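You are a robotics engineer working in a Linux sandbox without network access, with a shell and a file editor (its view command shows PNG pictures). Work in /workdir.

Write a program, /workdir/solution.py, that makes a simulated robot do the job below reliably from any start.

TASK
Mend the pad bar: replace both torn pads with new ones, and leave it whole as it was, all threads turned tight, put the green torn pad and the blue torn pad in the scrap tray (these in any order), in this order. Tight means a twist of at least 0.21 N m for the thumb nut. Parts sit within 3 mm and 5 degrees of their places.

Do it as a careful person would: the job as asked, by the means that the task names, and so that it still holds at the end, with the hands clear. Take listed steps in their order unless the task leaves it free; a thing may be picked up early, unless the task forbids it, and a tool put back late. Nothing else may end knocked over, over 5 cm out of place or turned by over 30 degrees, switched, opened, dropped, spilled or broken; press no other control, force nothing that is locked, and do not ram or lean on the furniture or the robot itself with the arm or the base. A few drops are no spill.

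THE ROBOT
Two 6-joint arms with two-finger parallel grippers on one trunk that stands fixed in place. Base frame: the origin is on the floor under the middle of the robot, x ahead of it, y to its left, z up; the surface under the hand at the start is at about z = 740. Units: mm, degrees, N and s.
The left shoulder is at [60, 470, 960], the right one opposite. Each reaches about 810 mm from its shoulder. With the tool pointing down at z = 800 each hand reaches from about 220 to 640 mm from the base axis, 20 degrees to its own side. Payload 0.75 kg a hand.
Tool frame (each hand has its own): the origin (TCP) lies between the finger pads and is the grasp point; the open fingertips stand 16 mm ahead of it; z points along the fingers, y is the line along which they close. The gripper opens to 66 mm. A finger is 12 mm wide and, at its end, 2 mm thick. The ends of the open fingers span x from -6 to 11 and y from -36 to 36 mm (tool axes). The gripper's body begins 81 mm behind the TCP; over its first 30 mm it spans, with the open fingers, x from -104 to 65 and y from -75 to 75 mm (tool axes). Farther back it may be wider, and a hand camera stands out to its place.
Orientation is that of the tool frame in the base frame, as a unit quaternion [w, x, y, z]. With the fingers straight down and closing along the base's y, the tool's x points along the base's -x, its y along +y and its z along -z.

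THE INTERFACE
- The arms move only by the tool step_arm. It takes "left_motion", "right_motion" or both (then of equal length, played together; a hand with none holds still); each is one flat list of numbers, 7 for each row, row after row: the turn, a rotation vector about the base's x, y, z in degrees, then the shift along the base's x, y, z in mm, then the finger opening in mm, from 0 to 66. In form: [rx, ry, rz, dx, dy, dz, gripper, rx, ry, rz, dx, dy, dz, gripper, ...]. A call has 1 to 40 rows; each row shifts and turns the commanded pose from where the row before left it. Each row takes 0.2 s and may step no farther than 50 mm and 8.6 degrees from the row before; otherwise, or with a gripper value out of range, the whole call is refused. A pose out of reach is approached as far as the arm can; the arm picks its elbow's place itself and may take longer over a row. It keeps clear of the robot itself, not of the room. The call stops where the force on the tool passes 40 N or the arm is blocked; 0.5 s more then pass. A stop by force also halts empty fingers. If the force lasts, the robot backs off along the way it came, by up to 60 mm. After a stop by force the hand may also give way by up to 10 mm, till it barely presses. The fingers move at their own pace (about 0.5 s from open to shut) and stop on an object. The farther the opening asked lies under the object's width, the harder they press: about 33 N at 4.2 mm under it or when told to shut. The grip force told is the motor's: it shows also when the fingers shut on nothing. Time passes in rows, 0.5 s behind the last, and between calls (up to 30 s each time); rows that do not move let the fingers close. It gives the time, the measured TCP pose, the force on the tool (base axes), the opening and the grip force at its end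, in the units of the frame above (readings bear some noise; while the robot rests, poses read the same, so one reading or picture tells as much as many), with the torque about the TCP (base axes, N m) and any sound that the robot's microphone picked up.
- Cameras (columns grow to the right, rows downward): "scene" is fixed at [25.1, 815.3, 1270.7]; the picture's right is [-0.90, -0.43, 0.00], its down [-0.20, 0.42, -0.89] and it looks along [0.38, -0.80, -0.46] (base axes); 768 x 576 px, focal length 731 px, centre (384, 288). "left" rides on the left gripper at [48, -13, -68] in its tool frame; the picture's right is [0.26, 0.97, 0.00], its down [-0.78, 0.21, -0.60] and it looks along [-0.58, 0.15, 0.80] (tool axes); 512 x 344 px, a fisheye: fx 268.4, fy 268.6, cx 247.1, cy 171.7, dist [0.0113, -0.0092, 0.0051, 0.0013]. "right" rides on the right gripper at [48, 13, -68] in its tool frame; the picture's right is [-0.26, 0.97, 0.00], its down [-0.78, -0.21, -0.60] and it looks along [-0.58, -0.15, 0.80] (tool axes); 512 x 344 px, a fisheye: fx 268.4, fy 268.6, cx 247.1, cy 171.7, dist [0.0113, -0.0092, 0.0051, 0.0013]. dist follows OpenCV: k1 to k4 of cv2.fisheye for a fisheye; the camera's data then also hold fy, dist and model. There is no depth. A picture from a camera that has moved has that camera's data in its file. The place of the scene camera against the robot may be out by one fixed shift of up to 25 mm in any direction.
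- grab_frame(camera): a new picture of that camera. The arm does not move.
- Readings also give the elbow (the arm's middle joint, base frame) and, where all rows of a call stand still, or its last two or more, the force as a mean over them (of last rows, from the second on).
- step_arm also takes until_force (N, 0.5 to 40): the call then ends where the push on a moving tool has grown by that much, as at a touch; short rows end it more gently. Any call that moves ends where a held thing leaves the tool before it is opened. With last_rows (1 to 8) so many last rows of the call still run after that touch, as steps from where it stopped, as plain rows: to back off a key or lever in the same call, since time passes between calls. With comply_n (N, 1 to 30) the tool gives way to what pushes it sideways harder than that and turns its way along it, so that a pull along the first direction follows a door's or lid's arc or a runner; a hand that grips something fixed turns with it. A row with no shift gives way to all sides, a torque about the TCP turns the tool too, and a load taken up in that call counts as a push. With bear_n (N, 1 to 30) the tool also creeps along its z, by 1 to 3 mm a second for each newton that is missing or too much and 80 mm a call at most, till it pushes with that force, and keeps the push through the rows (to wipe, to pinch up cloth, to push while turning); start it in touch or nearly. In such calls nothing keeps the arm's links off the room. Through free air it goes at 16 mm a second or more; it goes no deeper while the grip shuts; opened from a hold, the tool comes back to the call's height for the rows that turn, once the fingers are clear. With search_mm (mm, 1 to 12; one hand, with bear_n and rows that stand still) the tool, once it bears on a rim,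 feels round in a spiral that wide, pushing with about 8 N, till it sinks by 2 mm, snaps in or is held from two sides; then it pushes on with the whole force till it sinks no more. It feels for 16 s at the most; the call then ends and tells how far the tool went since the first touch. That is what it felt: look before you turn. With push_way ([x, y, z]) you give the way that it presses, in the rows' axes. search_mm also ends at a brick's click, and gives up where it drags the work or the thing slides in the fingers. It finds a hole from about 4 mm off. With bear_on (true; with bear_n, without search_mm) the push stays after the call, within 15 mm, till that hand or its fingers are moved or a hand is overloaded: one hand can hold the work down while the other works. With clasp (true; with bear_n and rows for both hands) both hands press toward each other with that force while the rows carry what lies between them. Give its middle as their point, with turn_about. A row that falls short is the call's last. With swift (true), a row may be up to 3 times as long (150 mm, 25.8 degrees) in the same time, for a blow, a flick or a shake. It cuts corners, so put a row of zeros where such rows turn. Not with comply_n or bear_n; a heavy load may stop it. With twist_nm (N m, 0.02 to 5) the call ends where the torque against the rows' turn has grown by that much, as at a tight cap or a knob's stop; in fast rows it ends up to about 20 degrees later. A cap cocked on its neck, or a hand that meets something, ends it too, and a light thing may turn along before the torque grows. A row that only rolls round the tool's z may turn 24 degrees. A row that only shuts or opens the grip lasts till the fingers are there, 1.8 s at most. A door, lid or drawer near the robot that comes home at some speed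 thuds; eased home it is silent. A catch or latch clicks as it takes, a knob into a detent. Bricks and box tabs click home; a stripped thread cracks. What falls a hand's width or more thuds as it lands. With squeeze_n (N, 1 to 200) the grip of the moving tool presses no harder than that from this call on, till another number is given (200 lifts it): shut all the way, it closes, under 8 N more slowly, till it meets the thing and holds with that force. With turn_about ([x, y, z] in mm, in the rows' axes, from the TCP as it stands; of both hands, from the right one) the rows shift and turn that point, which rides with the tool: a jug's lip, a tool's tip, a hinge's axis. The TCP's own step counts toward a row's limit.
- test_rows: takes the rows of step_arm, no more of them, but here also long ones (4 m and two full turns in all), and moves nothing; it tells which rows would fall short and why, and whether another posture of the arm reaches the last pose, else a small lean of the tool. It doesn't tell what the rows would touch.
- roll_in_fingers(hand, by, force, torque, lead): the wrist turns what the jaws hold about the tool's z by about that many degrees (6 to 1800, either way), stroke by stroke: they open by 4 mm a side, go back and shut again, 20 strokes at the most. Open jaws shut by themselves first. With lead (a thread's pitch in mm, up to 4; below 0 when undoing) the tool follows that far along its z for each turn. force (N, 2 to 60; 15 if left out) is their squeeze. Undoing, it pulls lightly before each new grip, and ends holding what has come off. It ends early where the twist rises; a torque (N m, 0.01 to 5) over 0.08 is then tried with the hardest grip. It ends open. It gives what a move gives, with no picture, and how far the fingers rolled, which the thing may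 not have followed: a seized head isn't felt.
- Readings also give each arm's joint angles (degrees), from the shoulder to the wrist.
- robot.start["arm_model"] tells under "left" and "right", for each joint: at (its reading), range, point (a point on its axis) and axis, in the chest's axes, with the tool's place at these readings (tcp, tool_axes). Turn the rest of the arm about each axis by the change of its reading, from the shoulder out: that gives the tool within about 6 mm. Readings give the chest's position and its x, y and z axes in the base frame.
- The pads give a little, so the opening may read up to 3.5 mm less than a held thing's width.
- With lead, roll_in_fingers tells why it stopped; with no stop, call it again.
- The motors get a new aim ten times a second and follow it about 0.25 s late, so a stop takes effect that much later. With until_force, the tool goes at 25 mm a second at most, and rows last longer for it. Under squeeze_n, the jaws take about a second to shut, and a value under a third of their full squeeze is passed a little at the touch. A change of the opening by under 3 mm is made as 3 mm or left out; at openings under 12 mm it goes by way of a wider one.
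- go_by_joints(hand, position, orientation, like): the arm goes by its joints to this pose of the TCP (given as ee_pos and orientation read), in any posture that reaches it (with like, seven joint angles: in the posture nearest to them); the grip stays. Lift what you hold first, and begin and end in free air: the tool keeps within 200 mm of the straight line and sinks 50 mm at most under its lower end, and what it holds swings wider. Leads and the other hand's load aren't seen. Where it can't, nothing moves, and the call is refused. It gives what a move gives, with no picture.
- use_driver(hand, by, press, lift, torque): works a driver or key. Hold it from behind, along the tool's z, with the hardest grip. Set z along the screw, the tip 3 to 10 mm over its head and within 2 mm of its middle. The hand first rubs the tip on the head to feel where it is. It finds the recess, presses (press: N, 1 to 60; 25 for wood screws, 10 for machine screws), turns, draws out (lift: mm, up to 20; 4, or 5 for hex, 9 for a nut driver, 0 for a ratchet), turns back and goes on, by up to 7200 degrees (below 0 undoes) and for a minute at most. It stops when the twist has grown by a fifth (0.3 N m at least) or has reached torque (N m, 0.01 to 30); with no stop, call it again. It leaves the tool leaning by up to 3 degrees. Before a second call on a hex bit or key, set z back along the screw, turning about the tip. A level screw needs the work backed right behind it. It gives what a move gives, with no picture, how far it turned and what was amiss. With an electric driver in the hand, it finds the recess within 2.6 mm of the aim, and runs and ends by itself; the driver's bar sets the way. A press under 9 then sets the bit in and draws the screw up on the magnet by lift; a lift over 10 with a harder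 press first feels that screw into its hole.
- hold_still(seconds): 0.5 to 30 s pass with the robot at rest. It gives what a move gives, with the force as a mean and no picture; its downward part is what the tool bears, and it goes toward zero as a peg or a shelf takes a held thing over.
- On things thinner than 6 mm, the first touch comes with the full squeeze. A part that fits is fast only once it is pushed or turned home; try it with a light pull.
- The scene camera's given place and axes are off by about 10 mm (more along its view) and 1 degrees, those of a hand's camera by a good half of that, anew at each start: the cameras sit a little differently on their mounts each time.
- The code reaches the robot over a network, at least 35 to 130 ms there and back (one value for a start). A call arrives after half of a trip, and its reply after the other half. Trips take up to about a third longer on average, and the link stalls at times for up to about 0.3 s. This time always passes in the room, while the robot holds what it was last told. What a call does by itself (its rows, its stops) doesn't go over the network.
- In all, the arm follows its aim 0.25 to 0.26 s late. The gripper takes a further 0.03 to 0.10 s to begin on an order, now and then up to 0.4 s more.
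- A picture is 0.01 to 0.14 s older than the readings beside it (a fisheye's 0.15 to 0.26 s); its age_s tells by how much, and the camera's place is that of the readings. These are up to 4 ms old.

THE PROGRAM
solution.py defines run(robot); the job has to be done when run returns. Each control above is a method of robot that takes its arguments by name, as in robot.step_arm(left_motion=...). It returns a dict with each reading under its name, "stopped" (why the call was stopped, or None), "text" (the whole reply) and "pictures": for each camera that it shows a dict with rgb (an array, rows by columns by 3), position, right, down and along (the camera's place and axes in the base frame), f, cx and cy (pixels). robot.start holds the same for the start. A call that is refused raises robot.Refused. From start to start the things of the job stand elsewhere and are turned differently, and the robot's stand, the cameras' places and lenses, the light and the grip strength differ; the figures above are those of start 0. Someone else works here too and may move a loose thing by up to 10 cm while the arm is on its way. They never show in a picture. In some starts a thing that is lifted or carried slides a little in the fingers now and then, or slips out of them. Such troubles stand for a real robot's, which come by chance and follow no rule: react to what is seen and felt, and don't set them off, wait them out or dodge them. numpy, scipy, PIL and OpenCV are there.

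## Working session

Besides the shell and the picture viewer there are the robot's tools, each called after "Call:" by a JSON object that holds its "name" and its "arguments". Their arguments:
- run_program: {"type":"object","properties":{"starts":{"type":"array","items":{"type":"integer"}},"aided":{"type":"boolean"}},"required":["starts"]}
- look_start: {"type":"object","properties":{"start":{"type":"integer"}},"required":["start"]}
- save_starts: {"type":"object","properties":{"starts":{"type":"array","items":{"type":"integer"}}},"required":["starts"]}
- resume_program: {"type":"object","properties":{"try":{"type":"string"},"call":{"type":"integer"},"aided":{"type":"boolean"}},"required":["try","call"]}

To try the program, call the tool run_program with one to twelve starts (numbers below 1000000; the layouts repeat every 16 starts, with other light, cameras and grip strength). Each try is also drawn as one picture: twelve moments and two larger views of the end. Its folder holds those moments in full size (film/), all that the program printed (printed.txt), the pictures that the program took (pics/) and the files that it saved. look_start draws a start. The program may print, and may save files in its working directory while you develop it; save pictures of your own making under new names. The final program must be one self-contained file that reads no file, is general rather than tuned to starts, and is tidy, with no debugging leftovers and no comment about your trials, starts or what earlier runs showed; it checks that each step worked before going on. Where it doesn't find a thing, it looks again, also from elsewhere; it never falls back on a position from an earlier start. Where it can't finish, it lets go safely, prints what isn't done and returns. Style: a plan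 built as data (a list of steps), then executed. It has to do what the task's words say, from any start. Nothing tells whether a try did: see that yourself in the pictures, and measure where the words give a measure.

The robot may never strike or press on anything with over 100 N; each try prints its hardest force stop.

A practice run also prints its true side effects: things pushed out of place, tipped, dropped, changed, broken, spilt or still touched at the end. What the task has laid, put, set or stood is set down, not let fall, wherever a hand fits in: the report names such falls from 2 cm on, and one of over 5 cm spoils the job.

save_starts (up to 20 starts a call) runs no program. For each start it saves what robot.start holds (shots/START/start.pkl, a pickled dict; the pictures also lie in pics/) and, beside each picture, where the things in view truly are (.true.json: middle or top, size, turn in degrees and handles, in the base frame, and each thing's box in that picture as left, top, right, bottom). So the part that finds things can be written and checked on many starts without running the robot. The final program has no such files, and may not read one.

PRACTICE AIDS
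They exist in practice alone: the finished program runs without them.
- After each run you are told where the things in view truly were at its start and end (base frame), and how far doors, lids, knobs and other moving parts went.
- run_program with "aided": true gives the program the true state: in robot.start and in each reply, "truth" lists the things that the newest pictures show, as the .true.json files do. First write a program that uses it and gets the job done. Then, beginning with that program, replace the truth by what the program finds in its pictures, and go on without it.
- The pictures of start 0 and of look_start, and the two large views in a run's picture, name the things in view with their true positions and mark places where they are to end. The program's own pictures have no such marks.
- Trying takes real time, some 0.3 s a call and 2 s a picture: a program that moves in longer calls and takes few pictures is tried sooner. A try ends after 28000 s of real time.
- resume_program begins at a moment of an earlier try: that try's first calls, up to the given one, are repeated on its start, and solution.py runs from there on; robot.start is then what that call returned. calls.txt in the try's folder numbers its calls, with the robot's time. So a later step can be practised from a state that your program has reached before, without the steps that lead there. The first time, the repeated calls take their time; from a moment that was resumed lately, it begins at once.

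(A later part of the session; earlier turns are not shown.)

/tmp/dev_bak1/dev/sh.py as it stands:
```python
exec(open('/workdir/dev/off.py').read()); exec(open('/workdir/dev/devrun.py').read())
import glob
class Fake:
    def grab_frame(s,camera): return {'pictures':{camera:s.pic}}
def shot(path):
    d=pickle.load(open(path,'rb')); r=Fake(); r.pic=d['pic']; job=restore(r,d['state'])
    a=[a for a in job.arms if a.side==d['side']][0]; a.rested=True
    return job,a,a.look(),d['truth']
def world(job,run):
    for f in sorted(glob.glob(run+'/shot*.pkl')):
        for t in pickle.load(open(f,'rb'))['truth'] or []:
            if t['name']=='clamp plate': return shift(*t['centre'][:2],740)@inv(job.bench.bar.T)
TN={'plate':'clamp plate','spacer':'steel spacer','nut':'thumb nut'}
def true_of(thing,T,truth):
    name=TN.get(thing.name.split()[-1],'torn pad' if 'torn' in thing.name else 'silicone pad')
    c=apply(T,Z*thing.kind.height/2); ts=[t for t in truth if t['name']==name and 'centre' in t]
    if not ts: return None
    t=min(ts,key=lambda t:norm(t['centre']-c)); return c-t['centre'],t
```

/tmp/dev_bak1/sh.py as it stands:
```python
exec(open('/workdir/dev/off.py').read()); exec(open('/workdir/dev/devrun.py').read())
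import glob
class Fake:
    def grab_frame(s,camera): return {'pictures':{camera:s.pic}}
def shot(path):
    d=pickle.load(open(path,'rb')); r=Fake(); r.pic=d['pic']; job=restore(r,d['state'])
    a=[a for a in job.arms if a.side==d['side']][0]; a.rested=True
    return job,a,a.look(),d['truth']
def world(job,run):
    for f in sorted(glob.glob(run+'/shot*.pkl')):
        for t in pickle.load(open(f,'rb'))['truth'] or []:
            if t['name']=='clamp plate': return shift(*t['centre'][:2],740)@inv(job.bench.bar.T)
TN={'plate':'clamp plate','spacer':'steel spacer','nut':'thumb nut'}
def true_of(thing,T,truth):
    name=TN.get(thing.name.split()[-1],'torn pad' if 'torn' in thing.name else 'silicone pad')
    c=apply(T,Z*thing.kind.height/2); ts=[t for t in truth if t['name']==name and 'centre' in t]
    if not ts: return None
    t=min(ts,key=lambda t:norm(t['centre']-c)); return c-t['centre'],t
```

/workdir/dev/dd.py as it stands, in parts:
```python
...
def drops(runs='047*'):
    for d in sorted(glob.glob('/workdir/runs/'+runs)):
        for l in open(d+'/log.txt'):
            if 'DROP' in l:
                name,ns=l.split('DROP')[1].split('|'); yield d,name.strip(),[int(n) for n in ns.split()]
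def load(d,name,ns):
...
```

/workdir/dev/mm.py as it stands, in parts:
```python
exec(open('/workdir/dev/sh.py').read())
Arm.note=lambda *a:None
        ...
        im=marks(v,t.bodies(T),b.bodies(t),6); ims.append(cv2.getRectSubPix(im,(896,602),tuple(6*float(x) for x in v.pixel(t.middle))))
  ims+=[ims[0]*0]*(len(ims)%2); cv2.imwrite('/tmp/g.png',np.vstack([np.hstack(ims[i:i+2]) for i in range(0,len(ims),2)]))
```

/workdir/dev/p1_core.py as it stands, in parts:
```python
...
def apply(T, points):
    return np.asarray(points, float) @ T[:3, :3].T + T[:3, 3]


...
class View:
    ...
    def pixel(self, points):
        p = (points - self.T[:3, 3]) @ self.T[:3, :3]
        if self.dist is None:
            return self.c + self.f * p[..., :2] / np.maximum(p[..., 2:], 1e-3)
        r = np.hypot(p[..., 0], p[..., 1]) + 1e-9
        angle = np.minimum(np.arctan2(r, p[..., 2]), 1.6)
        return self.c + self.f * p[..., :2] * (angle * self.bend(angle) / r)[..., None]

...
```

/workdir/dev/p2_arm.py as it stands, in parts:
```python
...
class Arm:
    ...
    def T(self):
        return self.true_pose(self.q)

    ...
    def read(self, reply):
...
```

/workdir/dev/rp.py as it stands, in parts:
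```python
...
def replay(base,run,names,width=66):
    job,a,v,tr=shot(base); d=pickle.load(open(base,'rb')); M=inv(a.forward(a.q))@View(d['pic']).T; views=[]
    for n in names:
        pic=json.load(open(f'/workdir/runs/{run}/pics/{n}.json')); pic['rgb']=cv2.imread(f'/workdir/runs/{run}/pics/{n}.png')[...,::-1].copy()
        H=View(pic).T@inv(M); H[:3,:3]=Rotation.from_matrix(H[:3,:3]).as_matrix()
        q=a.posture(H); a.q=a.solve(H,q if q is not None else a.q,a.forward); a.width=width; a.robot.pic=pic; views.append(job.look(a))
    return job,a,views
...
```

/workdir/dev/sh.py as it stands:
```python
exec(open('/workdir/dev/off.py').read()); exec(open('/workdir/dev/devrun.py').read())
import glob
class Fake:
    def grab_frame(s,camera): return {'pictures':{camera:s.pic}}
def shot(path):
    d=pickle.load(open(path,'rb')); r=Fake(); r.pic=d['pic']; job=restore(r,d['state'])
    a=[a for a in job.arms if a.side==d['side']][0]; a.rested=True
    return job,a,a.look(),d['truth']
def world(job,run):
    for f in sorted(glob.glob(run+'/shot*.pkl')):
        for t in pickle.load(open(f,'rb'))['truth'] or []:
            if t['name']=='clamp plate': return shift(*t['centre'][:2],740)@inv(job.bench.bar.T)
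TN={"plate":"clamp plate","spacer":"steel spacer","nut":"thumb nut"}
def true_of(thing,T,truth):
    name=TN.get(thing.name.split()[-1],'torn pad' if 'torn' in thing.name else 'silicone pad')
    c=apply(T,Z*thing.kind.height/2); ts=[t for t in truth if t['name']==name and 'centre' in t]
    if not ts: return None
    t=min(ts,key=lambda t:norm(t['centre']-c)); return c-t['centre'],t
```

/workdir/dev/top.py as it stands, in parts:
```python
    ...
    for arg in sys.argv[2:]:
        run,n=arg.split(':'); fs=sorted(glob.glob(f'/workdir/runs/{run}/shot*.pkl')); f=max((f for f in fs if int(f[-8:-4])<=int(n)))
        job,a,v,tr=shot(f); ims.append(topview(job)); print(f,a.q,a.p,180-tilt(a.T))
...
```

```bash
cd /workdir; for s in 32 34 37 41 44; do echo == $s; grep -E "=====.*(screw|start)|YAW" runs/053_start$s/log.txt | sed -n '3,$p' | awk '{if($3=="=====") printf "\n%s %s %s: ",$4,$5,$6; else printf "%s ",$4}'; echo; done; grep -vE "localise|refit|hold|flex" runs/053_start38/log.txt | sed -n '/remove right spacer/,$p' | cut -c1-150 | head -70
```

```text
== 32

14 start right: 
16 screw left: -165.00 5.00 3.00 
17 screw right: 44.00 -2.00 -2.00 
18 screw left: 3.00 3.00 
19 screw right: -2.00 -2.00 
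20 screw right: -2.00 -2.00 
21 screw left: 3.00 3.00 
== 34

14 start right: 
16 screw left: 127.00 -172.00 -110.00 69.00 60.00 
17 screw right: 133.00 -165.00 20.00 13.00 
18 screw left: 61.00 61.00 
19 screw right: 13.00 13.00 
20 screw right: 13.00 13.00 
21 screw left: 61.00 61.00 
== 37

14 start right: 
16 screw left: 124.00 -164.00 -178.00 
17 screw right: 143.00 119.00 119.00 
18 screw left: -178.00 -178.00 
19 screw right: 119.00 119.00 
20 screw right: 119.00 119.00 
21 screw left: -178.00 -178.00 
== 41

14 start right: 
16 screw left: 172.00 -27.00 -38.00 
17 screw right: 82.00 174.00 159.00 159.00 
18 screw left: -38.00 -38.00 
19 screw right: 159.00 159.00 
20 screw right: 159.00 159.00 
21 screw left: -38.00 -38.00 
== 44

14 start right: 
16 screw left: 132.00 -166.00 -177.00 -179.00 
17 screw right: 41.00 -99.00 -118.00 -118.00 
18 screw left: -179.00 -179.00 
19 screw right: -118.00 -118.00 
20 screw right: -118.00 -118.00 
21 screw left: -179.00 -179.00 
 215   399 ===== 4 remove right spacer
 220   414 seat right spacer [0. 0. 0.] 0.00
 224   422 take right spacer right [ 0.39 -0.3   1.06  0.09 -0.08 -0.13]
 226   426 SLIP right spacer [  -0.57 -141.71   87.51]
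 228   428 TROUBLE injected slip
 243   458       guess right spacer 0.00 11 0.42 [-2.3   0.65 -1.39  0.   -0.06  2.02]
 243   458       guess right spacer 0.00 0 0.00 [ 1.08  0.26 -1.58 -0.    0.   -4.71]
 243   458       guess right spacer 0.00 0 0.00 [0. 0. 0. 0. 0. 0.]
 243   458       guess right spacer 0.00 4 0.11 [-2.11  1.59  1.51 -0.03 -0.04  0.11]
 243   458       guess right spacer 0.00 0 0.00 [0. 0. 0. 0. 0. 0.]
 243   458       guess right spacer 0.00 0 0.00 [0. 0. 0. 0. 0. 0.]
 243   458       guess right spacer 0.00 0 0.00 [0. 0. 0. 0. 0. 0.]
 243   458       guess right spacer 86.57 6 0.18 [ 4.03 -0.73 -0.93 -0.76 -5.91  2.89]
 243   458       guess right spacer 89.53 0 0.00 [0. 0. 0. 0. 0. 0.]
 243   458       guess right spacer 88.48 0 0.00 [0. 0. 0. 0. 0. 0.]
 243   458       guess right spacer 86.37 0 0.00 [0. 0. 0. 0. 0. 0.]
 281   511       guess right spacer 0.00 23 0.43 [-3.74 -1.85 -3.41  0.03 -0.09  1.36]
 281   511       guess right spacer 0.00 3 0.05 [ 2.1   0.59  0.5  -0.01  0.04 -0.25]
 281   511       guess right spacer 0.00 4 0.06 [ 1.57  0.79  0.45 -0.02  0.03  0.62]
 281   511       guess right spacer 0.00 0 0.00 [-0.    0.66  0.49 -0.01 -0.01  0.  ]
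 281   511       guess right spacer 0.00 3 0.05 [ 2.25  0.69  0.57 -0.01  0.04 -0.13]
 281   511       guess right spacer 0.00 3 0.05 [ 2.25  0.69  0.57 -0.01  0.04 -0.13]
 281   511       guess right spacer 0.00 3 0.05 [ 2.25  0.69  0.57 -0.01  0.04 -0.13]
 281   511       guess right spacer 85.52 8 0.13 [ 4.71 -0.05  0.25 -1.13  0.21 -5.87]
 281   511       guess right spacer 83.60 9 0.15 [  3.52  -0.41   0.73   0.73  -0.6  -13.05]
 281   511       guess right spacer 83.60 9 0.15 [  3.52  -0.41   0.73   0.73  -0.6  -13.05]
 281   511       guess right spacer 83.60 9 0.15 [  3.52  -0.41   0.73   0.73  -0.6  -13.05]
 292   543       guess right spacer 0.00 31 0.34 [-0.6   1.22  1.08  0.01  0.02 -1.61]
 292   543       guess right spacer 0.00 32 0.33 [-1.86  0.87  0.91 -0.06  0.08  6.33]
 292   543       guess right spacer 0.00 39 0.41 [-0.69 -0.41 -0.14 -0.01 -0.04 -3.36]
 292   543       guess right spacer 0.00 26 0.31 [-1.2   1.28 -1.1   0.02 -0.1  -9.11]
 292   543       guess right spacer 0.00 12 0.15 [-0.65 -1.82 -0.23  0.02 -0.02 -1.75]
 292   543       guess right spacer 0.00 12 0.15 [-0.65 -1.82 -0.23  0.02 -0.02 -1.75]
 292   543       guess right spacer 0.00 12 0.15 [-0.65 -1.82 -0.23  0.02 -0.02 -1.75]
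 292   543       guess right spacer 73.59 25 0.28 [ 0.3   0.45 -2.32  4.3  -5.78  5.7 ]
 292   543       guess right spacer 73.59 25 0.28 [ 0.3   0.45 -2.32  4.3  -5.78  5.7 ]
 292   543       guess right spacer 73.59 25 0.28 [ 0.3   0.45 -2.32  4.3  -5.78  5.7 ]
 292   543       guess right spacer 73.59 25 0.28 [ 0.3   0.45 -2.32  4.3  -5.78  5.7 ]
 292   543 FOUND right spacer astray [514.77 280.61 764.03] 0.04
 292   543 TROUBLE no hand gets at the right spacer
 305   572       guess right spacer 0.00 16 0.59 [-2.03  0.8  -0.24 -0.   -0.05 -0.09]
 305   572       guess right spacer 0.00 31 0.46 [-0.67  2.82 -1.68 -0.11  0.   -3.06]
 305   572       guess right spacer 0.00 23 0.40 [-0.83  1.58 -2.39 -0.04 -0.06 -1.9 ]
 305   572       guess right spacer 0.00 18 0.27 [ 0.18  1.28 -1.25 -0.01 -0.02  4.26]
 305   572       guess right spacer 0.00 14 0.21 [-0.81  1.79 -0.79 -0.04 -0.03 -0.38]
 305   572       guess right spacer 0.00 14 0.21 [-0.81  1.79 -0.79 -0.04 -0.03 -0.38]
 305   572       guess right spacer 0.00 14 0.21 [-0.81  1.79 -0.79 -0.04 -0.03 -0.38]
 305   572       guess right spacer 46.42 30 0.62 [-0.4  -0.77  0.94  7.74  0.22 -0.29]
 305   572       guess right spacer 57.74 27 0.59 [ 0.18 -0.89  3.36 10.95 -5.57  7.34]
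 305   572       guess right spacer 57.74 27 0.59 [ 0.18 -0.89  3.36 10.95 -5.57  7.34]
 305   572       guess right spacer 57.74 27 0.59 [ 0.18 -0.89  3.36 10.95 -5.57  7.34]
 314   596       guess right spacer 0.00 18 0.25 [ 1.   -0.29  0.51  0.01  0.04  0.49]
 314   596       guess right spacer 0.00 35 0.42 [ 0.45  1.86 -1.49 -0.05 -0.01  4.69]
 314   596       guess right spacer 0.00 14 0.20 [-0.4  -1.41  0.01  0.05  0.01 -1.95]
 314   596       guess right spacer 0.00 23 0.28 [-0.16  2.01 -0.5  -0.07  0.01  5.72]
 314   596       guess right spacer 0.00 29 0.35 [-0.3  -0.72  1.41  0.03  0.    1.33]
 314   596       guess right spacer 0.00 29 0.35 [-0.3  -0.72  1.41  0.03  0.    1.33]
 314   596       guess right spacer 0.00 29 0.35 [-0.3  -0.72  1.41  0.03  0.    1.33]
 314   596       guess right spacer 87.83 11 0.18 [ 2.54 -1.66  1.13  3.09  3.17  0.23]
 314   596       guess right spacer 86.88 5 0.08 [ 1.8  -0.09  0.66 -5.18  3.51 -5.07]
 314   596       guess right spacer 86.73 14 0.22 [ 1.4  -0.54  0.78  3.83 -4.95  5.78]
 314   596       guess right spacer 91.25 17 0.27 [-0.89 -0.02  0.11  0.27  2.73 -0.55]
 314   596 FOUND right spacer astray [528.16 162.94 789.66] 0.05
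 314   596 TROUBLE no hand gets at the right spacer
 318   604 TROUBLE the left hand finds no room over [568. 238. 740.]
 322   610 TROUBLE the left hand finds no room over [568. 238. 740.]
 326   616 TROUBLE the left hand finds no room over [568. 238. 740.]
 330   622 TROUBLE the left hand finds no room over [568. 238. 740.]
 334   628 TROUBLE the left hand finds no room over [568. 238. 740.]
```

View /workdir/runs/053_start38/film.png

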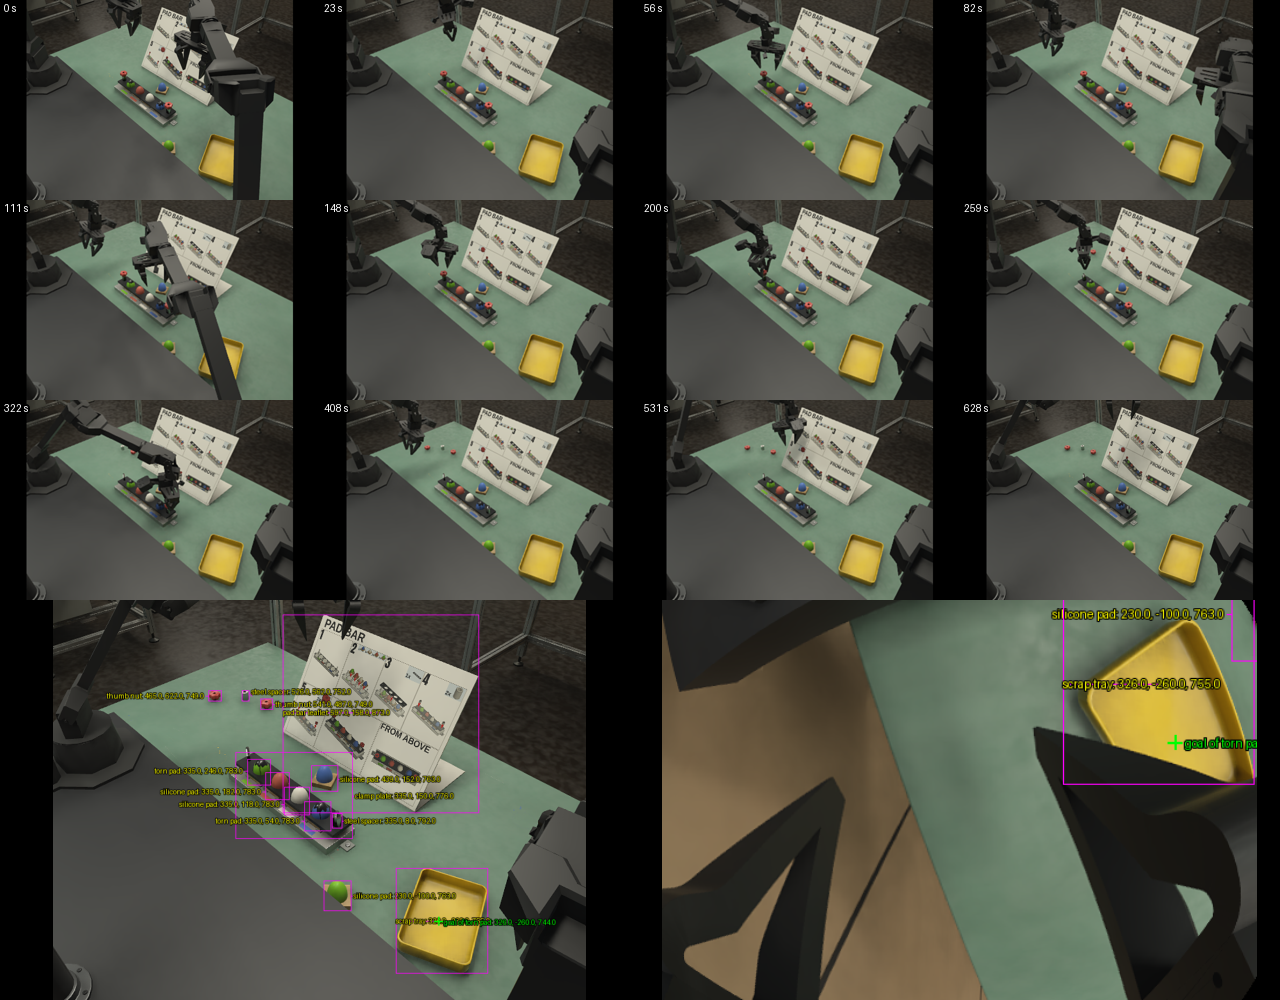

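```bash
cd /workdir; for s in 36 39; do echo "#### $s"; grep -E "SLIP|TROUBLE|FOUND|=====|right (left|right) spacer|down .*spacer|find .*spacer|take .*spacer|insert .*spacer" runs/053_start$s/log.txt | cut -c1-165 | sed -n '4,$p' | grep -v "===== [5-9] " | awk '/ insert /{c++; if(c>4) next} {print}' | head -64; done
```

```text
#### 36
 145   271 take left spacer left [-0.21  0.59 -0.08  0.05  0.   -0.05]
 148   276 SLIP left spacer [ -0.08 141.36  95.47]
 150   279 TROUBLE injected slip
 172   323 FOUND left spacer astray [425.52 213.23 745.85] 0.11
 175   330 TROUBLE the left spacer is not where it was
 197   378 FOUND left spacer astray [444.54 215.02 755.64] 89.94
 197   378 TROUBLE no hand gets at the left spacer
 219   429 FOUND left spacer astray [444.06 215.47 755.82] 76.95
 219   429 TROUBLE no hand gets at the left spacer
 241   480 FOUND left spacer on the table [431.15 213.69 740.07] 0.06
 241   480 ===== 3 unscrew right nut
 296   595 ===== 4 remove right spacer
 304   610 take right spacer right [ 0.5   0.22  1.33 -0.13 -0.28 -0.16]
 314   625 down right spacer [-0.66 -0.37 -0.71 -0.13  0.24  0.04] [-7.9 -6.   5.6]
 319   629     find right spacer 0.74 44 0.98 [-0.66 -0.86 -0.96 -0.    0.01  1.7 ]
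 334   662 TROUBLE the left arm stopped: the held thing left the tool
 356   706 FOUND plate in the bar [434.47  48.23 771.74] 0.16
 479   901 ===== 10 fit plate
 515   952 ===== 11 fit left spacer
 515   952 TROUBLE no hand can move the left spacer
 522   966 TROUBLE the left spacer is not where it was
 544  1014 FOUND left spacer on the table [430.07 212.82 738.95] 0.06
 544  1014 TROUBLE no hand can move the left spacer
 551  1032 TROUBLE the left spacer is not where it was
 573  1075 TROUBLE the left spacer is nowhere to be seen
 595  1124 FOUND left spacer on the table [432.88 214.02 743.13] 0.04
 595  1124 TROUBLE no hand can move the left spacer
 602  1139 TROUBLE the left spacer is not where it was
 624  1186 FOUND left spacer astray [438.68 214.2  757.87] 93.41
 624  1186 TROUBLE no hand gets at the left spacer
#### 39
 143   265 take left spacer left [-0.08  0.33  0.64 -0.05 -0.02  0.05]
 152   277 SLIP left spacer [ 34.69 261.82  34.05]
 154   280 TROUBLE injected slip
 176   322 FOUND left spacer on the table [419.83 409.69 741.18] 0.14
 176   322 ===== 3 unscrew right nut
 232   445 ===== 4 remove right spacer
 239   473 take right spacer left [-0.72 -0.77  1.32 -0.13  0.09 -0.41]
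 245   482 TROUBLE the left arm stopped: the held thing left the tool
 267   524 FOUND right spacer astray [472.85 205.55 739.21] 23.20
 274   545 right right spacer left [-4.77 -3.71 23.41] [  13.08    3.5  -149.5 ] 19.95 [ 0.35  0.48  1.13 -0.05 -0.13  0.39]
 286   572 down right spacer [-0.64  0.96  0.27  0.23  0.15  0.07] [-6.8  1.3 11.7]
 291   576     find right spacer 0.68 20 0.44 [-1.46 -0.5   0.18  0.   -0.02  0.07]
 439   820 ===== 10 fit plate
 467   856 ===== 11 fit left spacer
 470   861     find left spacer 0.74 35 0.76 [-0.39 -1.41 -0.08  0.   -0.01 -4.4 ]
 474   869 take left spacer left [-0.45 -0.71  0.51  0.03  0.08  0.11]
 478   874 TROUBLE the left arm stopped: the held thing left the tool
 500   916 FOUND left spacer on the table [421.63 411.34 741.02] 0.10
 503   926     find left spacer 0.74 29 0.64 [-0.44 -0.57  0.36 -0.01 -0.02  4.01]
 506   932 take left spacer left [-0.05 -0.45 -0.1  -0.02 -0.05  0.13]
 518   945 insert left spacer [-0.15  0.22 40.7 ] [-1.08  0.2  28.3 ] [-1.46  0.93 27.51 -0.49 -1.34  0.11]
 521   949 insert left spacer [-0.15  0.22 40.7 ] [0.27 0.7  0.35] [ 0.03  1.44 -0.98 -0.96 -0.71  0.33]
 526   954 ===== 12 fit right spacer
 529   962     find right spacer 0.67 18 0.38 [-1.31  0.6   0.4   0.02 -0.01 -2.19]
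 532   968 take right spacer left [-0.08 -0.02  0.48  0.1   0.03 -0.03]
 548   994 insert right spacer [-0.5  -0.48 41.11] [ 2.07 -2.21 35.56] [ 1.05 -1.98 35.81 -0.92 -2.02  0.01]
 556  1003 insert right spacer [ 0.04  0.53 39.12] [ 0.92 -2.14 35.64] [-1.03 -0.95 35.91 -0.88 -1.63  0.09]
 639  1102 TROUBLE the right spacer does not go in
 652  1124 down right spacer [ 0.08  0.5  -1.49 -0.13  0.04  0.24] [-5.9  0.8  8.6]
 657  1128     find right spacer 0.69 25 0.56 [-0.14  1.29  0.41 -0.01  0.01 -7.12]
 660  1132     find right spacer 0.67 20 0.44 [-0.26  0.7   0.1  -0.   -0.01 -0.37]
 663  1137 take right spacer left [ 0.88  0.12  0.38  0.31 -0.23 -0.26]
 775  1281 TROUBLE the right spacer does not go in
 788  1302 down right spacer [ 0.89 -0.06  0.35  0.1   0.07  0.06] [-0.1 -0.6 13. ]
 793  1307     find right spacer 0.69 13 0.27 [-0.96  0.12  0.69  0.02 -0.01  6.5 ]
 793  1307     find right spacer 0.74 8 0.36 [ 0.23  0.07  0.12  0.02  0.02 -5.43]
 793  1307 TROUBLE the right spacer is not where it was
 855  1415 FOUND right spacer astray [560.08 106.96 800.28] 86.04
 855  1415 TROUBLE no hand gets at the right spacer
 877  1464 FOUND right spacer astray [538.52 126.74 806.93] 80.16
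 877  1464 TROUBLE no hand gets at the right spacer
 899  1514 FOUND right spacer astray [538.45 171.55 803.65] 94.58
 899  1514 TROUBLE no hand gets at the right spacer
 903  1522 TROUBLE the left hand finds no room over [579. 235. 740.]
 907  1528 TROUBLE the left hand finds no room over [579. 235. 740.]
```

```bash
cd /workdir; cat > dev/sp.py <<'E'
# crops round the true spacers: python3 dev/sp.py run:from:to ...
exec(open('/workdir/dev/sh.py').read())
ims=[]
for arg in sys.argv[1:]:
    run,a0,a1,*near=arg.split(':')
    for f in sorted(glob.glob(f'/workdir/runs/{run}/shot*.pkl')):
        n=int(f[-8:-4])
        if not int(a0)<=n<=int(a1): continue
        job,a,v,tr=shot(f); t=job.things[near[0]+' spacer'] 
        W=world(job,f'/workdir/runs/{run}')
        c=apply(W,t.middle) if len(near)<2 else np.array(eval(near[1]))
        ts=[x for x in tr or [] if x['name']=='steel spacer' and norm(np.array(x['centre'])-c)<120]
        if not ts: continue
        x=min(ts,key=lambda x:norm(np.array(x['centre'])-c)); p=apply(inv(W),x['centre']); u=v.pixel(p); d=norm(p-v.T[:3,3]); r=int(26*270/d)
        im=cv2.getRectSubPix(np.ascontiguousarray(v.rgb[...,::-1]),(2*r,2*r),tuple(map(float,u))); im=cv2.resize(im,(200,200),interpolation=cv2.INTER_CUBIC)
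        cv2.putText(im,f"{n} z{x['centre'][2]:.0f} d{d:.0f}",(2,12),0,.45,(0,0,255)); ims.append(im); print(n,x['centre'],x.get('size'),x.get('yaw'))
ims+=[ims[0]*0]*(-len(ims)%7); cv2.imwrite('/tmp/g.png',np.vstack([np.hstack(ims[i:i+7]) for i in range(0,len(ims),7)]))
E
python3 dev/sp.py 053_start36:150:200:left 053_start39:246:291:right 053_start39:793:835:right | head -40
```

```text
157 [435.0, 192.0, 792.0] [18.0, 17.0, 24.0] -92.0
160 [435.0, 192.0, 792.0] [18.0, 17.0, 24.0] -92.0
163 [435.0, 192.0, 792.0] [18.0, 17.0, 24.0] -92.0
166 [435.0, 192.0, 792.0] [18.0, 17.0, 24.0] -92.0
169 [435.0, 192.0, 792.0] [18.0, 17.0, 24.0] -92.0
172 [435.0, 192.0, 792.0] [18.0, 17.0, 24.0] -92.0
175 [435.0, 192.0, 792.0] [18.0, 17.0, 24.0] -92.0
182 [435.0, 192.0, 792.0] [18.0, 17.0, 24.0] -92.0
185 [435.0, 192.0, 792.0] [18.0, 17.0, 24.0] -92.0
188 [435.0, 192.0, 792.0] [18.0, 17.0, 24.0] -92.0
191 [435.0, 192.0, 792.0] [18.0, 17.0, 24.0] -92.0
194 [435.0, 192.0, 792.0] [18.0, 17.0, 24.0] -92.0
197 [435.0, 192.0, 792.0] [18.0, 17.0, 24.0] -92.0
261 [473.0, 212.0, 749.0] [18.0, 17.0, 24.0] 153.0
264 [473.0, 212.0, 749.0] [18.0, 17.0, 24.0] 153.0
267 [473.0, 212.0, 749.0] [18.0, 17.0, 24.0] 153.0
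271 [473.0, 212.0, 749.0] [18.0, 17.0, 24.0] 153.0
278 [473.0, 206.0, 846.0] [18.0, 17.0, 24.0] 112.0
281 [473.0, 206.0, 852.0] [18.0, 17.0, 24.0] 112.0
291 [390.0, 467.0, 749.0] [18.0, 17.0, 24.0] -159.0
793 [422.0, 489.0, 749.0] [18.0, 17.0, 24.0] -159.0
800 [422.0, 489.0, 749.0] [18.0, 17.0, 24.0] -159.0
803 [422.0, 489.0, 749.0] [18.0, 17.0, 24.0] -159.0
806 [422.0, 489.0, 749.0] [18.0, 17.0, 24.0] -159.0
809 [422.0, 489.0, 749.0] [18.0, 17.0, 24.0] -159.0
812 [422.0, 489.0, 749.0] [18.0, 17.0, 24.0] -159.0
815 [422.0, 489.0, 749.0] [18.0, 17.0, 24.0] -159.0
818 [422.0, 489.0, 749.0] [18.0, 17.0, 24.0] -159.0
821 [422.0, 489.0, 749.0] [18.0, 17.0, 24.0] -159.0
824 [422.0, 489.0, 749.0] [18.0, 17.0, 24.0] -159.0
829 [422.0, 489.0, 749.0] [18.0, 17.0, 24.0] -159.0
832 [422.0, 489.0, 749.0] [18.0, 17.0, 24.0] -159.0
835 [422.0, 489.0, 749.0] [18.0, 17.0, 24.0] -159.0
```

View /tmp/g.png

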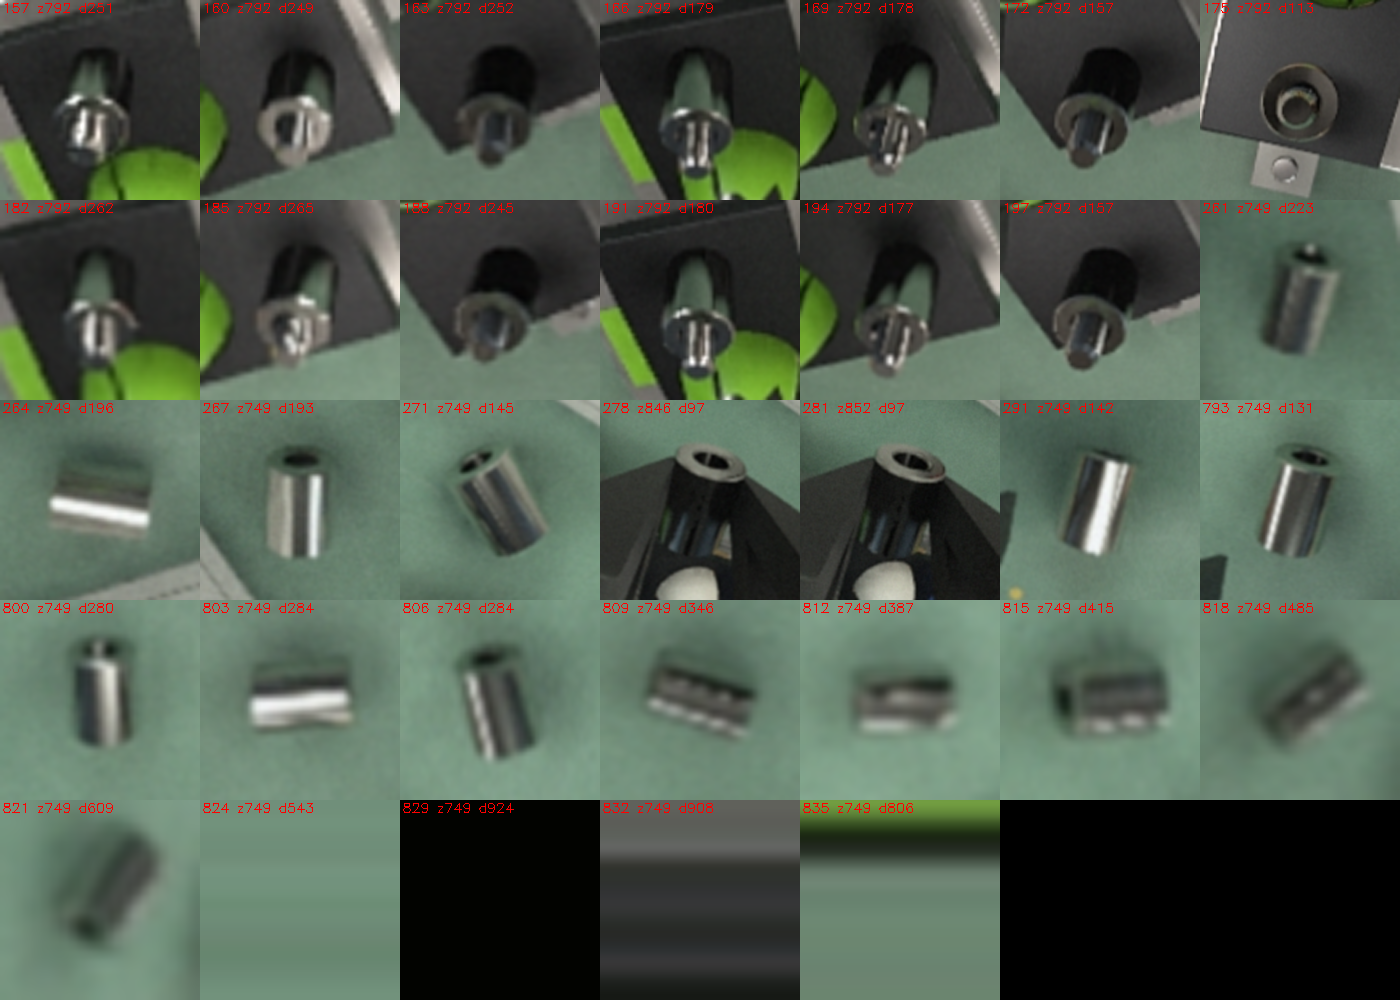

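```bash
cd /workdir; python3 - <<'E'
import glob,re,collections
c=collections.Counter(); n=0; per=[]
for d in sorted(glob.glob('runs/0[345]*')):
    try: L=open(d+'/printed.txt').read()
    except: continue
    calls=len(open(d+'/calls.txt').read().split('\n'))
    if calls<700: continue
    n+=1; s=[l.split(':')[0] for l in L.split('\n') if 'left the tool' in l]
    for x in s: c[x]+=1
    if s: per.append((d[5:],s))
print(n,len(per),c)
for p in per: print(p)
E
```

```text
62 9 Counter({'screw right nut': 6, 'fit plate': 4, 'remove plate': 3, 'remove right spacer': 2, 'remove left spacer': 1, 'fit left spacer': 1})
('044_start70', ['fit plate', 'fit plate'])
('048_start96', ['remove plate'])
('049_start117', ['screw right nut', 'screw right nut', 'screw right nut', 'screw right nut', 'screw right nut', 'screw right nut'])
('051_start128', ['fit plate'])
('052_start134', ['remove right spacer', 'remove plate'])
('052_start143', ['remove plate'])
('053_start32', ['remove left spacer'])
('053_start34', ['fit plate'])
('053_start39', ['remove right spacer', 'fit left spacer'])
```

```bash
cd /workdir; awk '$1==267 || $1==258 || $1==271|| $1==806|| $1==278|| $1==281' runs/053_start39/log.txt | cut -c1-130; cat dev/d2.py dev/mm.py; grep -l "spacer astray" runs/*/log.txt
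```

```text
 258   502     localise left 205 0.76 [-0.65 -0.17  0.06  0.16 -0.27 -0.02]
 258   502       guess right spacer 0.00 23 0.57 [-1.38 -0.12 -0.14 -0.04 -0.02 11.83]
 258   502       guess right spacer 0.00 21 0.54 [-1.96  0.7  -2.78 -0.01 -0.05 -2.12]
 258   502       guess right spacer 0.00 28 0.70 [-2.44  0.42  0.03 -0.02 -0.06 -1.97]
 258   502       guess right spacer 0.00 24 0.62 [-1.78 -0.01 -2.19  0.02 -0.04 -3.01]
 258   502       guess right spacer 0.00 24 0.62 [-1.78 -0.01 -2.19  0.02 -0.04 -3.01]
 258   502       guess right spacer 0.00 24 0.62 [-1.78 -0.01 -2.19  0.02 -0.04 -3.01]
 258   502       guess right spacer 35.91 23 0.59 [-0.15  0.87 -0.06  5.92 -5.74 -0.27]
 258   502       guess right spacer 36.12 23 0.59 [-0.88 -1.08 -2.   10.21 -5.07  0.29]
 258   502       guess right spacer 36.12 23 0.59 [-0.88 -1.08 -2.   10.21 -5.07  0.29]
 258   502       guess right spacer 36.12 23 0.59 [-0.88 -1.08 -2.   10.21 -5.07  0.29]
 267   524     localise left 343 0.90 [-0.94  0.01 -0.74  0.16 -0.44 -0.  ]
 267   524       guess right spacer 0.00 40 0.47 [ 0.25  0.6  -2.62 -0.02 -0.06 -0.85]
 267   524       guess right spacer 0.00 31 0.36 [-1.38 -0.52 -1.76 -0.01 -0.02 -2.7 ]
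 267   524       guess right spacer 0.00 36 0.41 [ -0.61   0.48  -0.38   0.03   0.01 -14.5 ]
 267   524       guess right spacer 0.00 36 0.41 [ -0.61   0.48  -0.38   0.03   0.01 -14.5 ]
 267   524       guess right spacer 0.00 36 0.41 [ -0.61   0.48  -0.38   0.03   0.01 -14.5 ]
 267   524       guess right spacer 24.51 43 0.52 [ 0.15 -0.75 -2.1   1.34 -0.02  9.67]
 267   524       guess right spacer 24.51 43 0.52 [ 0.15 -0.75 -2.1   1.34 -0.02  9.67]
 267   524       guess right spacer 24.51 43 0.52 [ 0.15 -0.75 -2.1   1.34 -0.02  9.67]
 267   524       guess right spacer 24.51 43 0.52 [ 0.15 -0.75 -2.1   1.34 -0.02  9.67]
 267   524 FOUND right spacer astray [472.85 205.55 739.21] 23.20
 271   539     localise left 231 0.78 [-0.11  0.25  0.78 -0.15 -0.21  0.02]
 271   539     refit right spacer 0.00 22 0.49 [ 0.72 -1.08  0.27  0.27  0.1  -0.11]
 278   553     refit right spacer 0.00 13 0.27 [-0.16  0.33 -5.81 -0.56 -0.24  0.6 ]
 278   553 UNSEEN right spacer
 278   553     localise left 90 0.66 [ 1.07  0.96  1.06  0.06 -0.16 -0.16]
 281   555     refit right spacer 0.00 10 0.20 [-0.28  0.4  -5.29 -0.71 -0.24  0.53]
 281   555 UNSEEN right spacer
 281   555     localise left 92 0.67 [ 0.62  0.32  0.93  0.1  -0.02 -0.11]
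 806  1333     localise left 0 0.00 [0. 0. 0. 0. 0. 0.]
 806  1333       guess right spacer 0.00 14 0.42 [ 1.97  0.13 -0.92  0.04  0.07  2.8 ]
 806  1333       guess right spacer 0.00 24 0.40 [-0.88 -0.09 -1.73 -0.04 -0.03  1.87]
 806  1333       guess right spacer 0.00 35 0.58 [-0.84  0.78 -1.5  -0.09 -0.05 -3.86]
 806  1333       guess right spacer 0.00 35 0.58 [-0.84  0.78 -1.5  -0.09 -0.05 -3.86]
 806  1333       guess right spacer 0.00 35 0.58 [-0.84  0.78 -1.5  -0.09 -0.05 -3.86]
 806  1333       guess right spacer 41.85 27 0.49 [-0.93  1.15  0.27 -0.18 -1.43  0.06]
 806  1333       guess right spacer 41.85 27 0.49 [-0.93  1.15  0.27 -0.18 -1.43  0.06]
 806  1333       guess right spacer 41.85 27 0.49 [-0.93  1.15  0.27 -0.18 -1.43  0.06]
 806  1333       guess right spacer 41.85 27 0.49 [-0.93  1.15  0.27 -0.18 -1.43  0.06]
exec(open('/workdir/dev/dd.py').read().split("if __name__")[0])
rows=[]
for d,name,ns in drops():
    if sys.argv[1] in name and len(ns)==6:
        job,t,views,tr=load(d,name,ns); b=job.bench; rec=[]; b.note=lambda w,t,s,f: rec.append('%.0f:%d/%.2f'%(s,f.found,f.share)); t0=time.time()
        T0=t.T; t.T=shift(40,-40)@t.T; T1=b.discover(t,views[:3],150); rec.clear()
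        e=lambda T:'None' if T is None else '%s tilt %.0f'%(np.round(apply(T,Z*t.kind.height/2)-tr['c'],1),tilt(T))
        t.T=T0 if T1 is None else T1; T=b.discover(t,views,20)
        print(d[-2:],name,'true tilt',tr['tilt'],'z %.0f'%tr['c'][2],'|',e(T1),'|',e(T),' '.join(rec),'%.1fs'%(time.time()-t0),flush=True)
        ims=[]; n=400 if name=='plate' else 130 if 'pad' in name else 80
        for v in views[3:]:
            im=draw(v,t.bodies(T) if T is not None else [],b.bodies(t)+v.fingers(),2); ims.append(cv2.resize(cv2.getRectSubPix(im,(2*n,2*n),tuple(2*float(x) for x in v.pixel(tr['c']))),(260,260) if n>300 else (160,160),interpolation=cv2.INTER_AREA))
        r=np.hstack(ims); cv2.putText(r,f"{d[-2:]} {tr['tilt']} z{tr['c'][2]:.0f}",(2,12),0,.45,(0,255,255),1); rows.append(r)
k=2 if name=='plate' and sys.argv[1]=='plate' else 3
rows+=[rows[0]*0]*(-len(rows)%k); cv2.imwrite(f'/tmp/g_{sys.argv[1]}.png',np.vstack([np.hstack(rows[i:i+k]) for i in range(0,len(rows),k)]))
exec(open('/workdir/dev/sh.py').read())
Arm.note=lambda *a:None
def marks(v,bodies,others,k):
    im=cv2.resize(np.ascontiguousarray(v.rgb[...,::-1]),None,fx=k,fy=k,interpolation=cv2.INTER_CUBIC); im=(255*(im/255.)**.7).astype(np.uint8)
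    p,n,i,o=visible_edges(v,bodies,others+v.fingers()); u=v.pixel(p); off,ok=seek_edges(v,u,n,i,o,3)
    for uu,nn,f,g in zip(u,n,off,ok):
        c=(0,255,0) if g and abs(f)<1.2 else (0,255,255) if g else (255,0,255)
        cv2.circle(im,tuple(np.rint((uu+.5)*k-.5).astype(int)),2,c,-1)
        if g: cv2.line(im,tuple(np.rint((uu+.5)*k-.5).astype(int)),tuple(np.rint((uu+nn*f+.5)*k-.5).astype(int)),c,1)
    return im
if __name__=='__main__' and len(sys.argv)>1:
  ims=[]
  for arg in sys.argv[1:]:
    run,n,name=arg.split(':'); job,a,v,tr=shot(f'/workdir/runs/{run}/shot{int(n):04d}.pkl'); b=job.bench
    if name=='bar':
        if a.load: job.check_hold(a,v)
        fit=fit_bodies([v],*b.landmarks(v),v.hand[:3,3],[3,3,3,1,1,1],(20,10,5,3,3)); L,O=b.landmarks(v); print(fit.share,fit.found)
        ims.append(cv2.resize(marks(v,[(s,fit.D@T) for s,T in L],O,2),(896,602)))
    else:
        t=b.things[name]; b.localise(v); b.note=lambda w,t,s,f: print(f.share,f.found)
        T=b.refit(t,v,t.T,[1.5,1.5,3,2,2,10]); T=t.T if T is None else T
        im=marks(v,t.bodies(T),b.bodies(t),6); ims.append(cv2.getRectSubPix(im,(896,602),tuple(6*float(x) for x in v.pixel(t.middle))))
  ims+=[ims[0]*0]*(len(ims)%2); cv2.imwrite('/tmp/g.png',np.vstack([np.hstack(ims[i:i+2]) for i in range(0,len(ims),2)]))
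runs/052_start134/log.txt
runs/053_start32/log.txt
runs/053_start36/log.txt
runs/053_start37/log.txt
runs/053_start38/log.txt
runs/053_start39/log.txt
```

```bash
cd /workdir; cat dev/dd.py; timeout 500 python3 dev/d2.py spacer | cut -c1-230
```

```text
exec(open('/workdir/dev/sh.py').read())
Arm.note=lambda *a:None
def drops(runs='047*'):
    for d in sorted(glob.glob('/workdir/runs/'+runs)):
        for l in open(d+'/log.txt'):
            if 'DROP' in l:
                name,ns=l.split('DROP')[1].split('|'); yield d,name.strip(),[int(n) for n in ns.split()]
def load(d,name,ns):
    R=[pickle.load(open(f'{d}/shot{n:04d}.pkl','rb')) for n in ns]
    fake=Fake(); job=restore(fake,R[-1]['state']); a=[a for a in job.arms if a.side==R[-1]['side']][0]; views=[]
    for r in R:
        st=[x for x in r['state']['arms'] if x['side']==a.side][0]; fake.pic=r['pic']; a.q=st['q']; a.rested=True; views.append(a.look())
    t=job.things[name]; t.place=LOST; W=world(job,d)
    tn=TN.get(name.split()[-1],'torn pad'); c=[x for r in R for x in r['truth'] if x['name']==tn and 'centre' in x]
    c=[x for x in c if all(norm((apply(inv(W),x['centre'])-o.T[:3,3])[:2])>8 for o in job.bench.standing() if o.name.split()[-1]==name.split()[-1])]
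    tr=min(c,key=lambda x:norm(apply(inv(W),x['centre'])-t.T[:3,3])) if c else None
    return job,t,views,tr and {**tr,'c':apply(inv(W),tr['centre']),'yaw':tr['yaw']-heading(W[:3,0])}
if __name__=='__main__' and len(sys.argv)>1 and sys.argv[1]=='crops':
    rows=[]
    for d,name,ns in drops():
        if sys.argv[2] in name and len(ns)==6:
            job,t,views,tr=load(d,name,ns); ims=[]
            for v in views[3:]:
                im=cv2.getRectSubPix(np.ascontiguousarray(v.rgb[...,::-1]),(64,64),tuple(float(x) for x in v.pixel(tr['c']))); ims.append(cv2.resize(im,(160,160),interpolation=cv2.INTER_CUBIC))
            r=np.hstack(ims); cv2.putText(r,f"{d[-2:]} {tr['tilt']} z{tr['c'][2]:.0f}",(2,12),0,.45,(0,255,255),1); rows.append(r)
    rows+=[rows[0]*0]*(-len(rows)%3); cv2.imwrite('/tmp/g.png',np.vstack([np.hstack(rows[i:i+3]) for i in range(0,len(rows),3)]))
87 left spacer true tilt 90 z 749 | None | [140.3  65.8  -0.3] tilt 82 0:27/0.22 0:20/0.19 0:27/0.23 0:17/0.15 0:16/0.13 0:16/0.13 0:16/0.13 85:0/0.00 84:6/0.75 86:19/0.49 89:0/0.00 5.7s
87 right spacer true tilt 110 z 752 | [ 2.8  3.4 -0. ] tilt 0 | [ 3.3  3.2 -2.1] tilt 16 0:18/0.16 0:80/0.53 0:73/0.49 0:73/0.49 0:73/0.49 5:80/0.53 12:67/0.44 10:73/0.49 27:63/0.43 7.0s
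88 left spacer true tilt 0 z 752 | [-0.1 -0.6  0.2] tilt 0 | [ 0.3 -0.7  1.5] tilt 0 0:146/0.80 0:146/0.79 0:149/0.81 0:150/0.81 0:150/0.81 0:150/0.81 16:147/0.79 7:153/0.83 19:150/0.81 22:149/0.81 5.7s
88 right spacer true tilt 90 z 749 | [-5.2  0.2 -0. ] tilt 0 | None 0:55/0.33 0:73/0.45 0:76/0.46 0:76/0.46 0:76/0.46 27:65/0.41 11:72/0.43 11:72/0.43 11:72/0.43 6.9s
90 left spacer true tilt 0 z 752 | [-0.7 -0.4  1.8] tilt 0 | [-0.3 -0.9  0.4] tilt 0 0:122/0.95 0:118/0.94 0:118/0.94 0:118/0.93 0:118/0.93 0:118/0.93 10:111/0.93 10:112/0.96 19:106/0.93 19:106/0.93 5.4s
90 right spacer true tilt 90 z 781 | [-0.6  3.8 -1.9] tilt 0 | [-0.5  3.7 -2.5] tilt 0 0:21/0.21 0:85/0.49 0:78/0.43 0:78/0.43 0:78/0.43 89:12/0.11 82:14/0.13 72:0/0.00 57:6/0.07 5.5s
91 left spacer true tilt 0 z 752 | [-0.8 -0.5  1. ] tilt 0 | [-0.3 -0.3  0.4] tilt 0 0:167/0.92 0:170/0.92 0:167/0.92 0:170/0.92 0:170/0.92 0:170/0.92 9:168/0.92 20:169/0.92 20:169/0.92 20:169/0.92 6.9s
91 right spacer true tilt 90 z 749 | None | [ 93.9 -31.    3.9] tilt 81 0:42/0.32 0:33/0.26 0:35/0.28 0:30/0.24 0:32/0.26 0:32/0.26 0:32/0.26 85:42/0.56 80:27/0.45 86:21/0.24 81:21/0.28 6.5s
94 left spacer true tilt 90 z 749 | [-3.9  5.1  2.1] tilt 0 | [ 0.   0.5 -0.2] tilt 89 0:30/0.33 0:41/0.45 0:42/0.46 0:43/0.48 0:43/0.48 0:43/0.48 77:98/0.75 77:98/0.75 77:98/0.75 77:98/0.75 6.1s
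94 right spacer true tilt 90 z 749 | [ 1.9 -2.   7.1] tilt 0 | [-1.3 -1.7  2. ] tilt 0 0:67/0.51 0:59/0.46 0:60/0.45 0:62/0.48 0:62/0.48 0:62/0.48 31:59/0.46 31:59/0.46 31:59/0.46 31:59/0.46 7.2s
95 left spacer true tilt 0 z 752 | [-0.8  0.9 -0.2] tilt 0 | [-0.5  0.8 -0.5] tilt 0 0:160/0.96 0:158/0.95 0:160/0.96 0:158/0.95 0:158/0.95 0:158/0.95 11:158/0.95 17:156/0.94 17:156/0.94 17:156/0.94 6.1s
95 right spacer true tilt 90 z 749 | None | [82.9 18.5  2.8] tilt 90 0:12/0.14 0:29/0.33 0:6/0.08 0:30/0.32 0:33/0.36 0:33/0.36 0:33/0.36 89:34/0.29 84:57/0.44 87:17/0.14 84:38/0.30 5.9s
```

```bash
cd /workdir; python3 dev/dd.py crops spacer; python3 - <<'E'
exec(open('/workdir/dev/dd.py').read().split("if __name__")[0])
for d,name,ns in drops():
    if 'spacer' in name and len(ns)==6:
        job,t,views,tr=load(d,name,ns); print(d[-2:],name,tr['c'],tr['tilt'],'%.0f'%tr['yaw'],'last',t.middle, 'bar',(inv(job.bench.bar.T)@np.r_[tr['c'],1])[:3],{k:v for k,v in tr.items() if k not in('c','centre','tilt','yaw','name')} if d[-2:]=='87' else '')
E
```

```text
87 left spacer [368. 367. 749.] 90 -29 last [499.86 407.81 848.24] bar [-26. 213.   9.] {'size': [18.0, 17.0, 24.0], 'foot_top_z': [737.0, 760.0]}
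87 right spacer [282. 248. 752.] 110 -18 last [354.31 235.04 847.05] bar [-112.   94.   12.] {'size': [18.0, 17.0, 24.0], 'foot_top_z': [737.0, 768.0]}
88 left spacer [612.66 558.77 752.  ] 0 -82 last [613.88 557.86 847.98] bar [ 11. 380.  12.] 
88 right spacer [647.79 185.05 749.  ] 90 -86 last [602.91 190.34 849.42] bar [85. 12.  9.] 
90 left spacer [542.83 413.94 752.  ] 0 -82 last [542.81 414.38 852.34] bar [-41. 245.  12.] 
90 right spacer [542.19 168.67 781.  ] 90 -178 last [546.33 157.5  850.97] bar [-16.   1.  41.] 
91 left spacer [313.64 175.32 752.  ] 0 -88 last [314.79 173.67 848.97] bar [-68.  85.  12.] 
91 right spacer [253.1  -26.12 749.  ] 90 -86 last [363.42 -21.69 847.46] bar [-139. -113.    9.] 
94 left spacer [368. 184. 749.] 90 -46 last [369.94 333.48 847.62] bar [-70.  70.   9.] 
94 right spacer [337. 125. 749.] 90 -166 last [418.23  76.3  849.39] bar [-101.   11.    9.] 
95 left spacer [513.8 460.2 752. ] 0 -91 last [512.95 461.01 848.8 ] bar [147. 363.  12.] 
95 right spacer [ 307.01 -103.4   749.  ] 90 -49 last [378.5  -42.17 852.14] bar [ -89. -189.    9.] 
```

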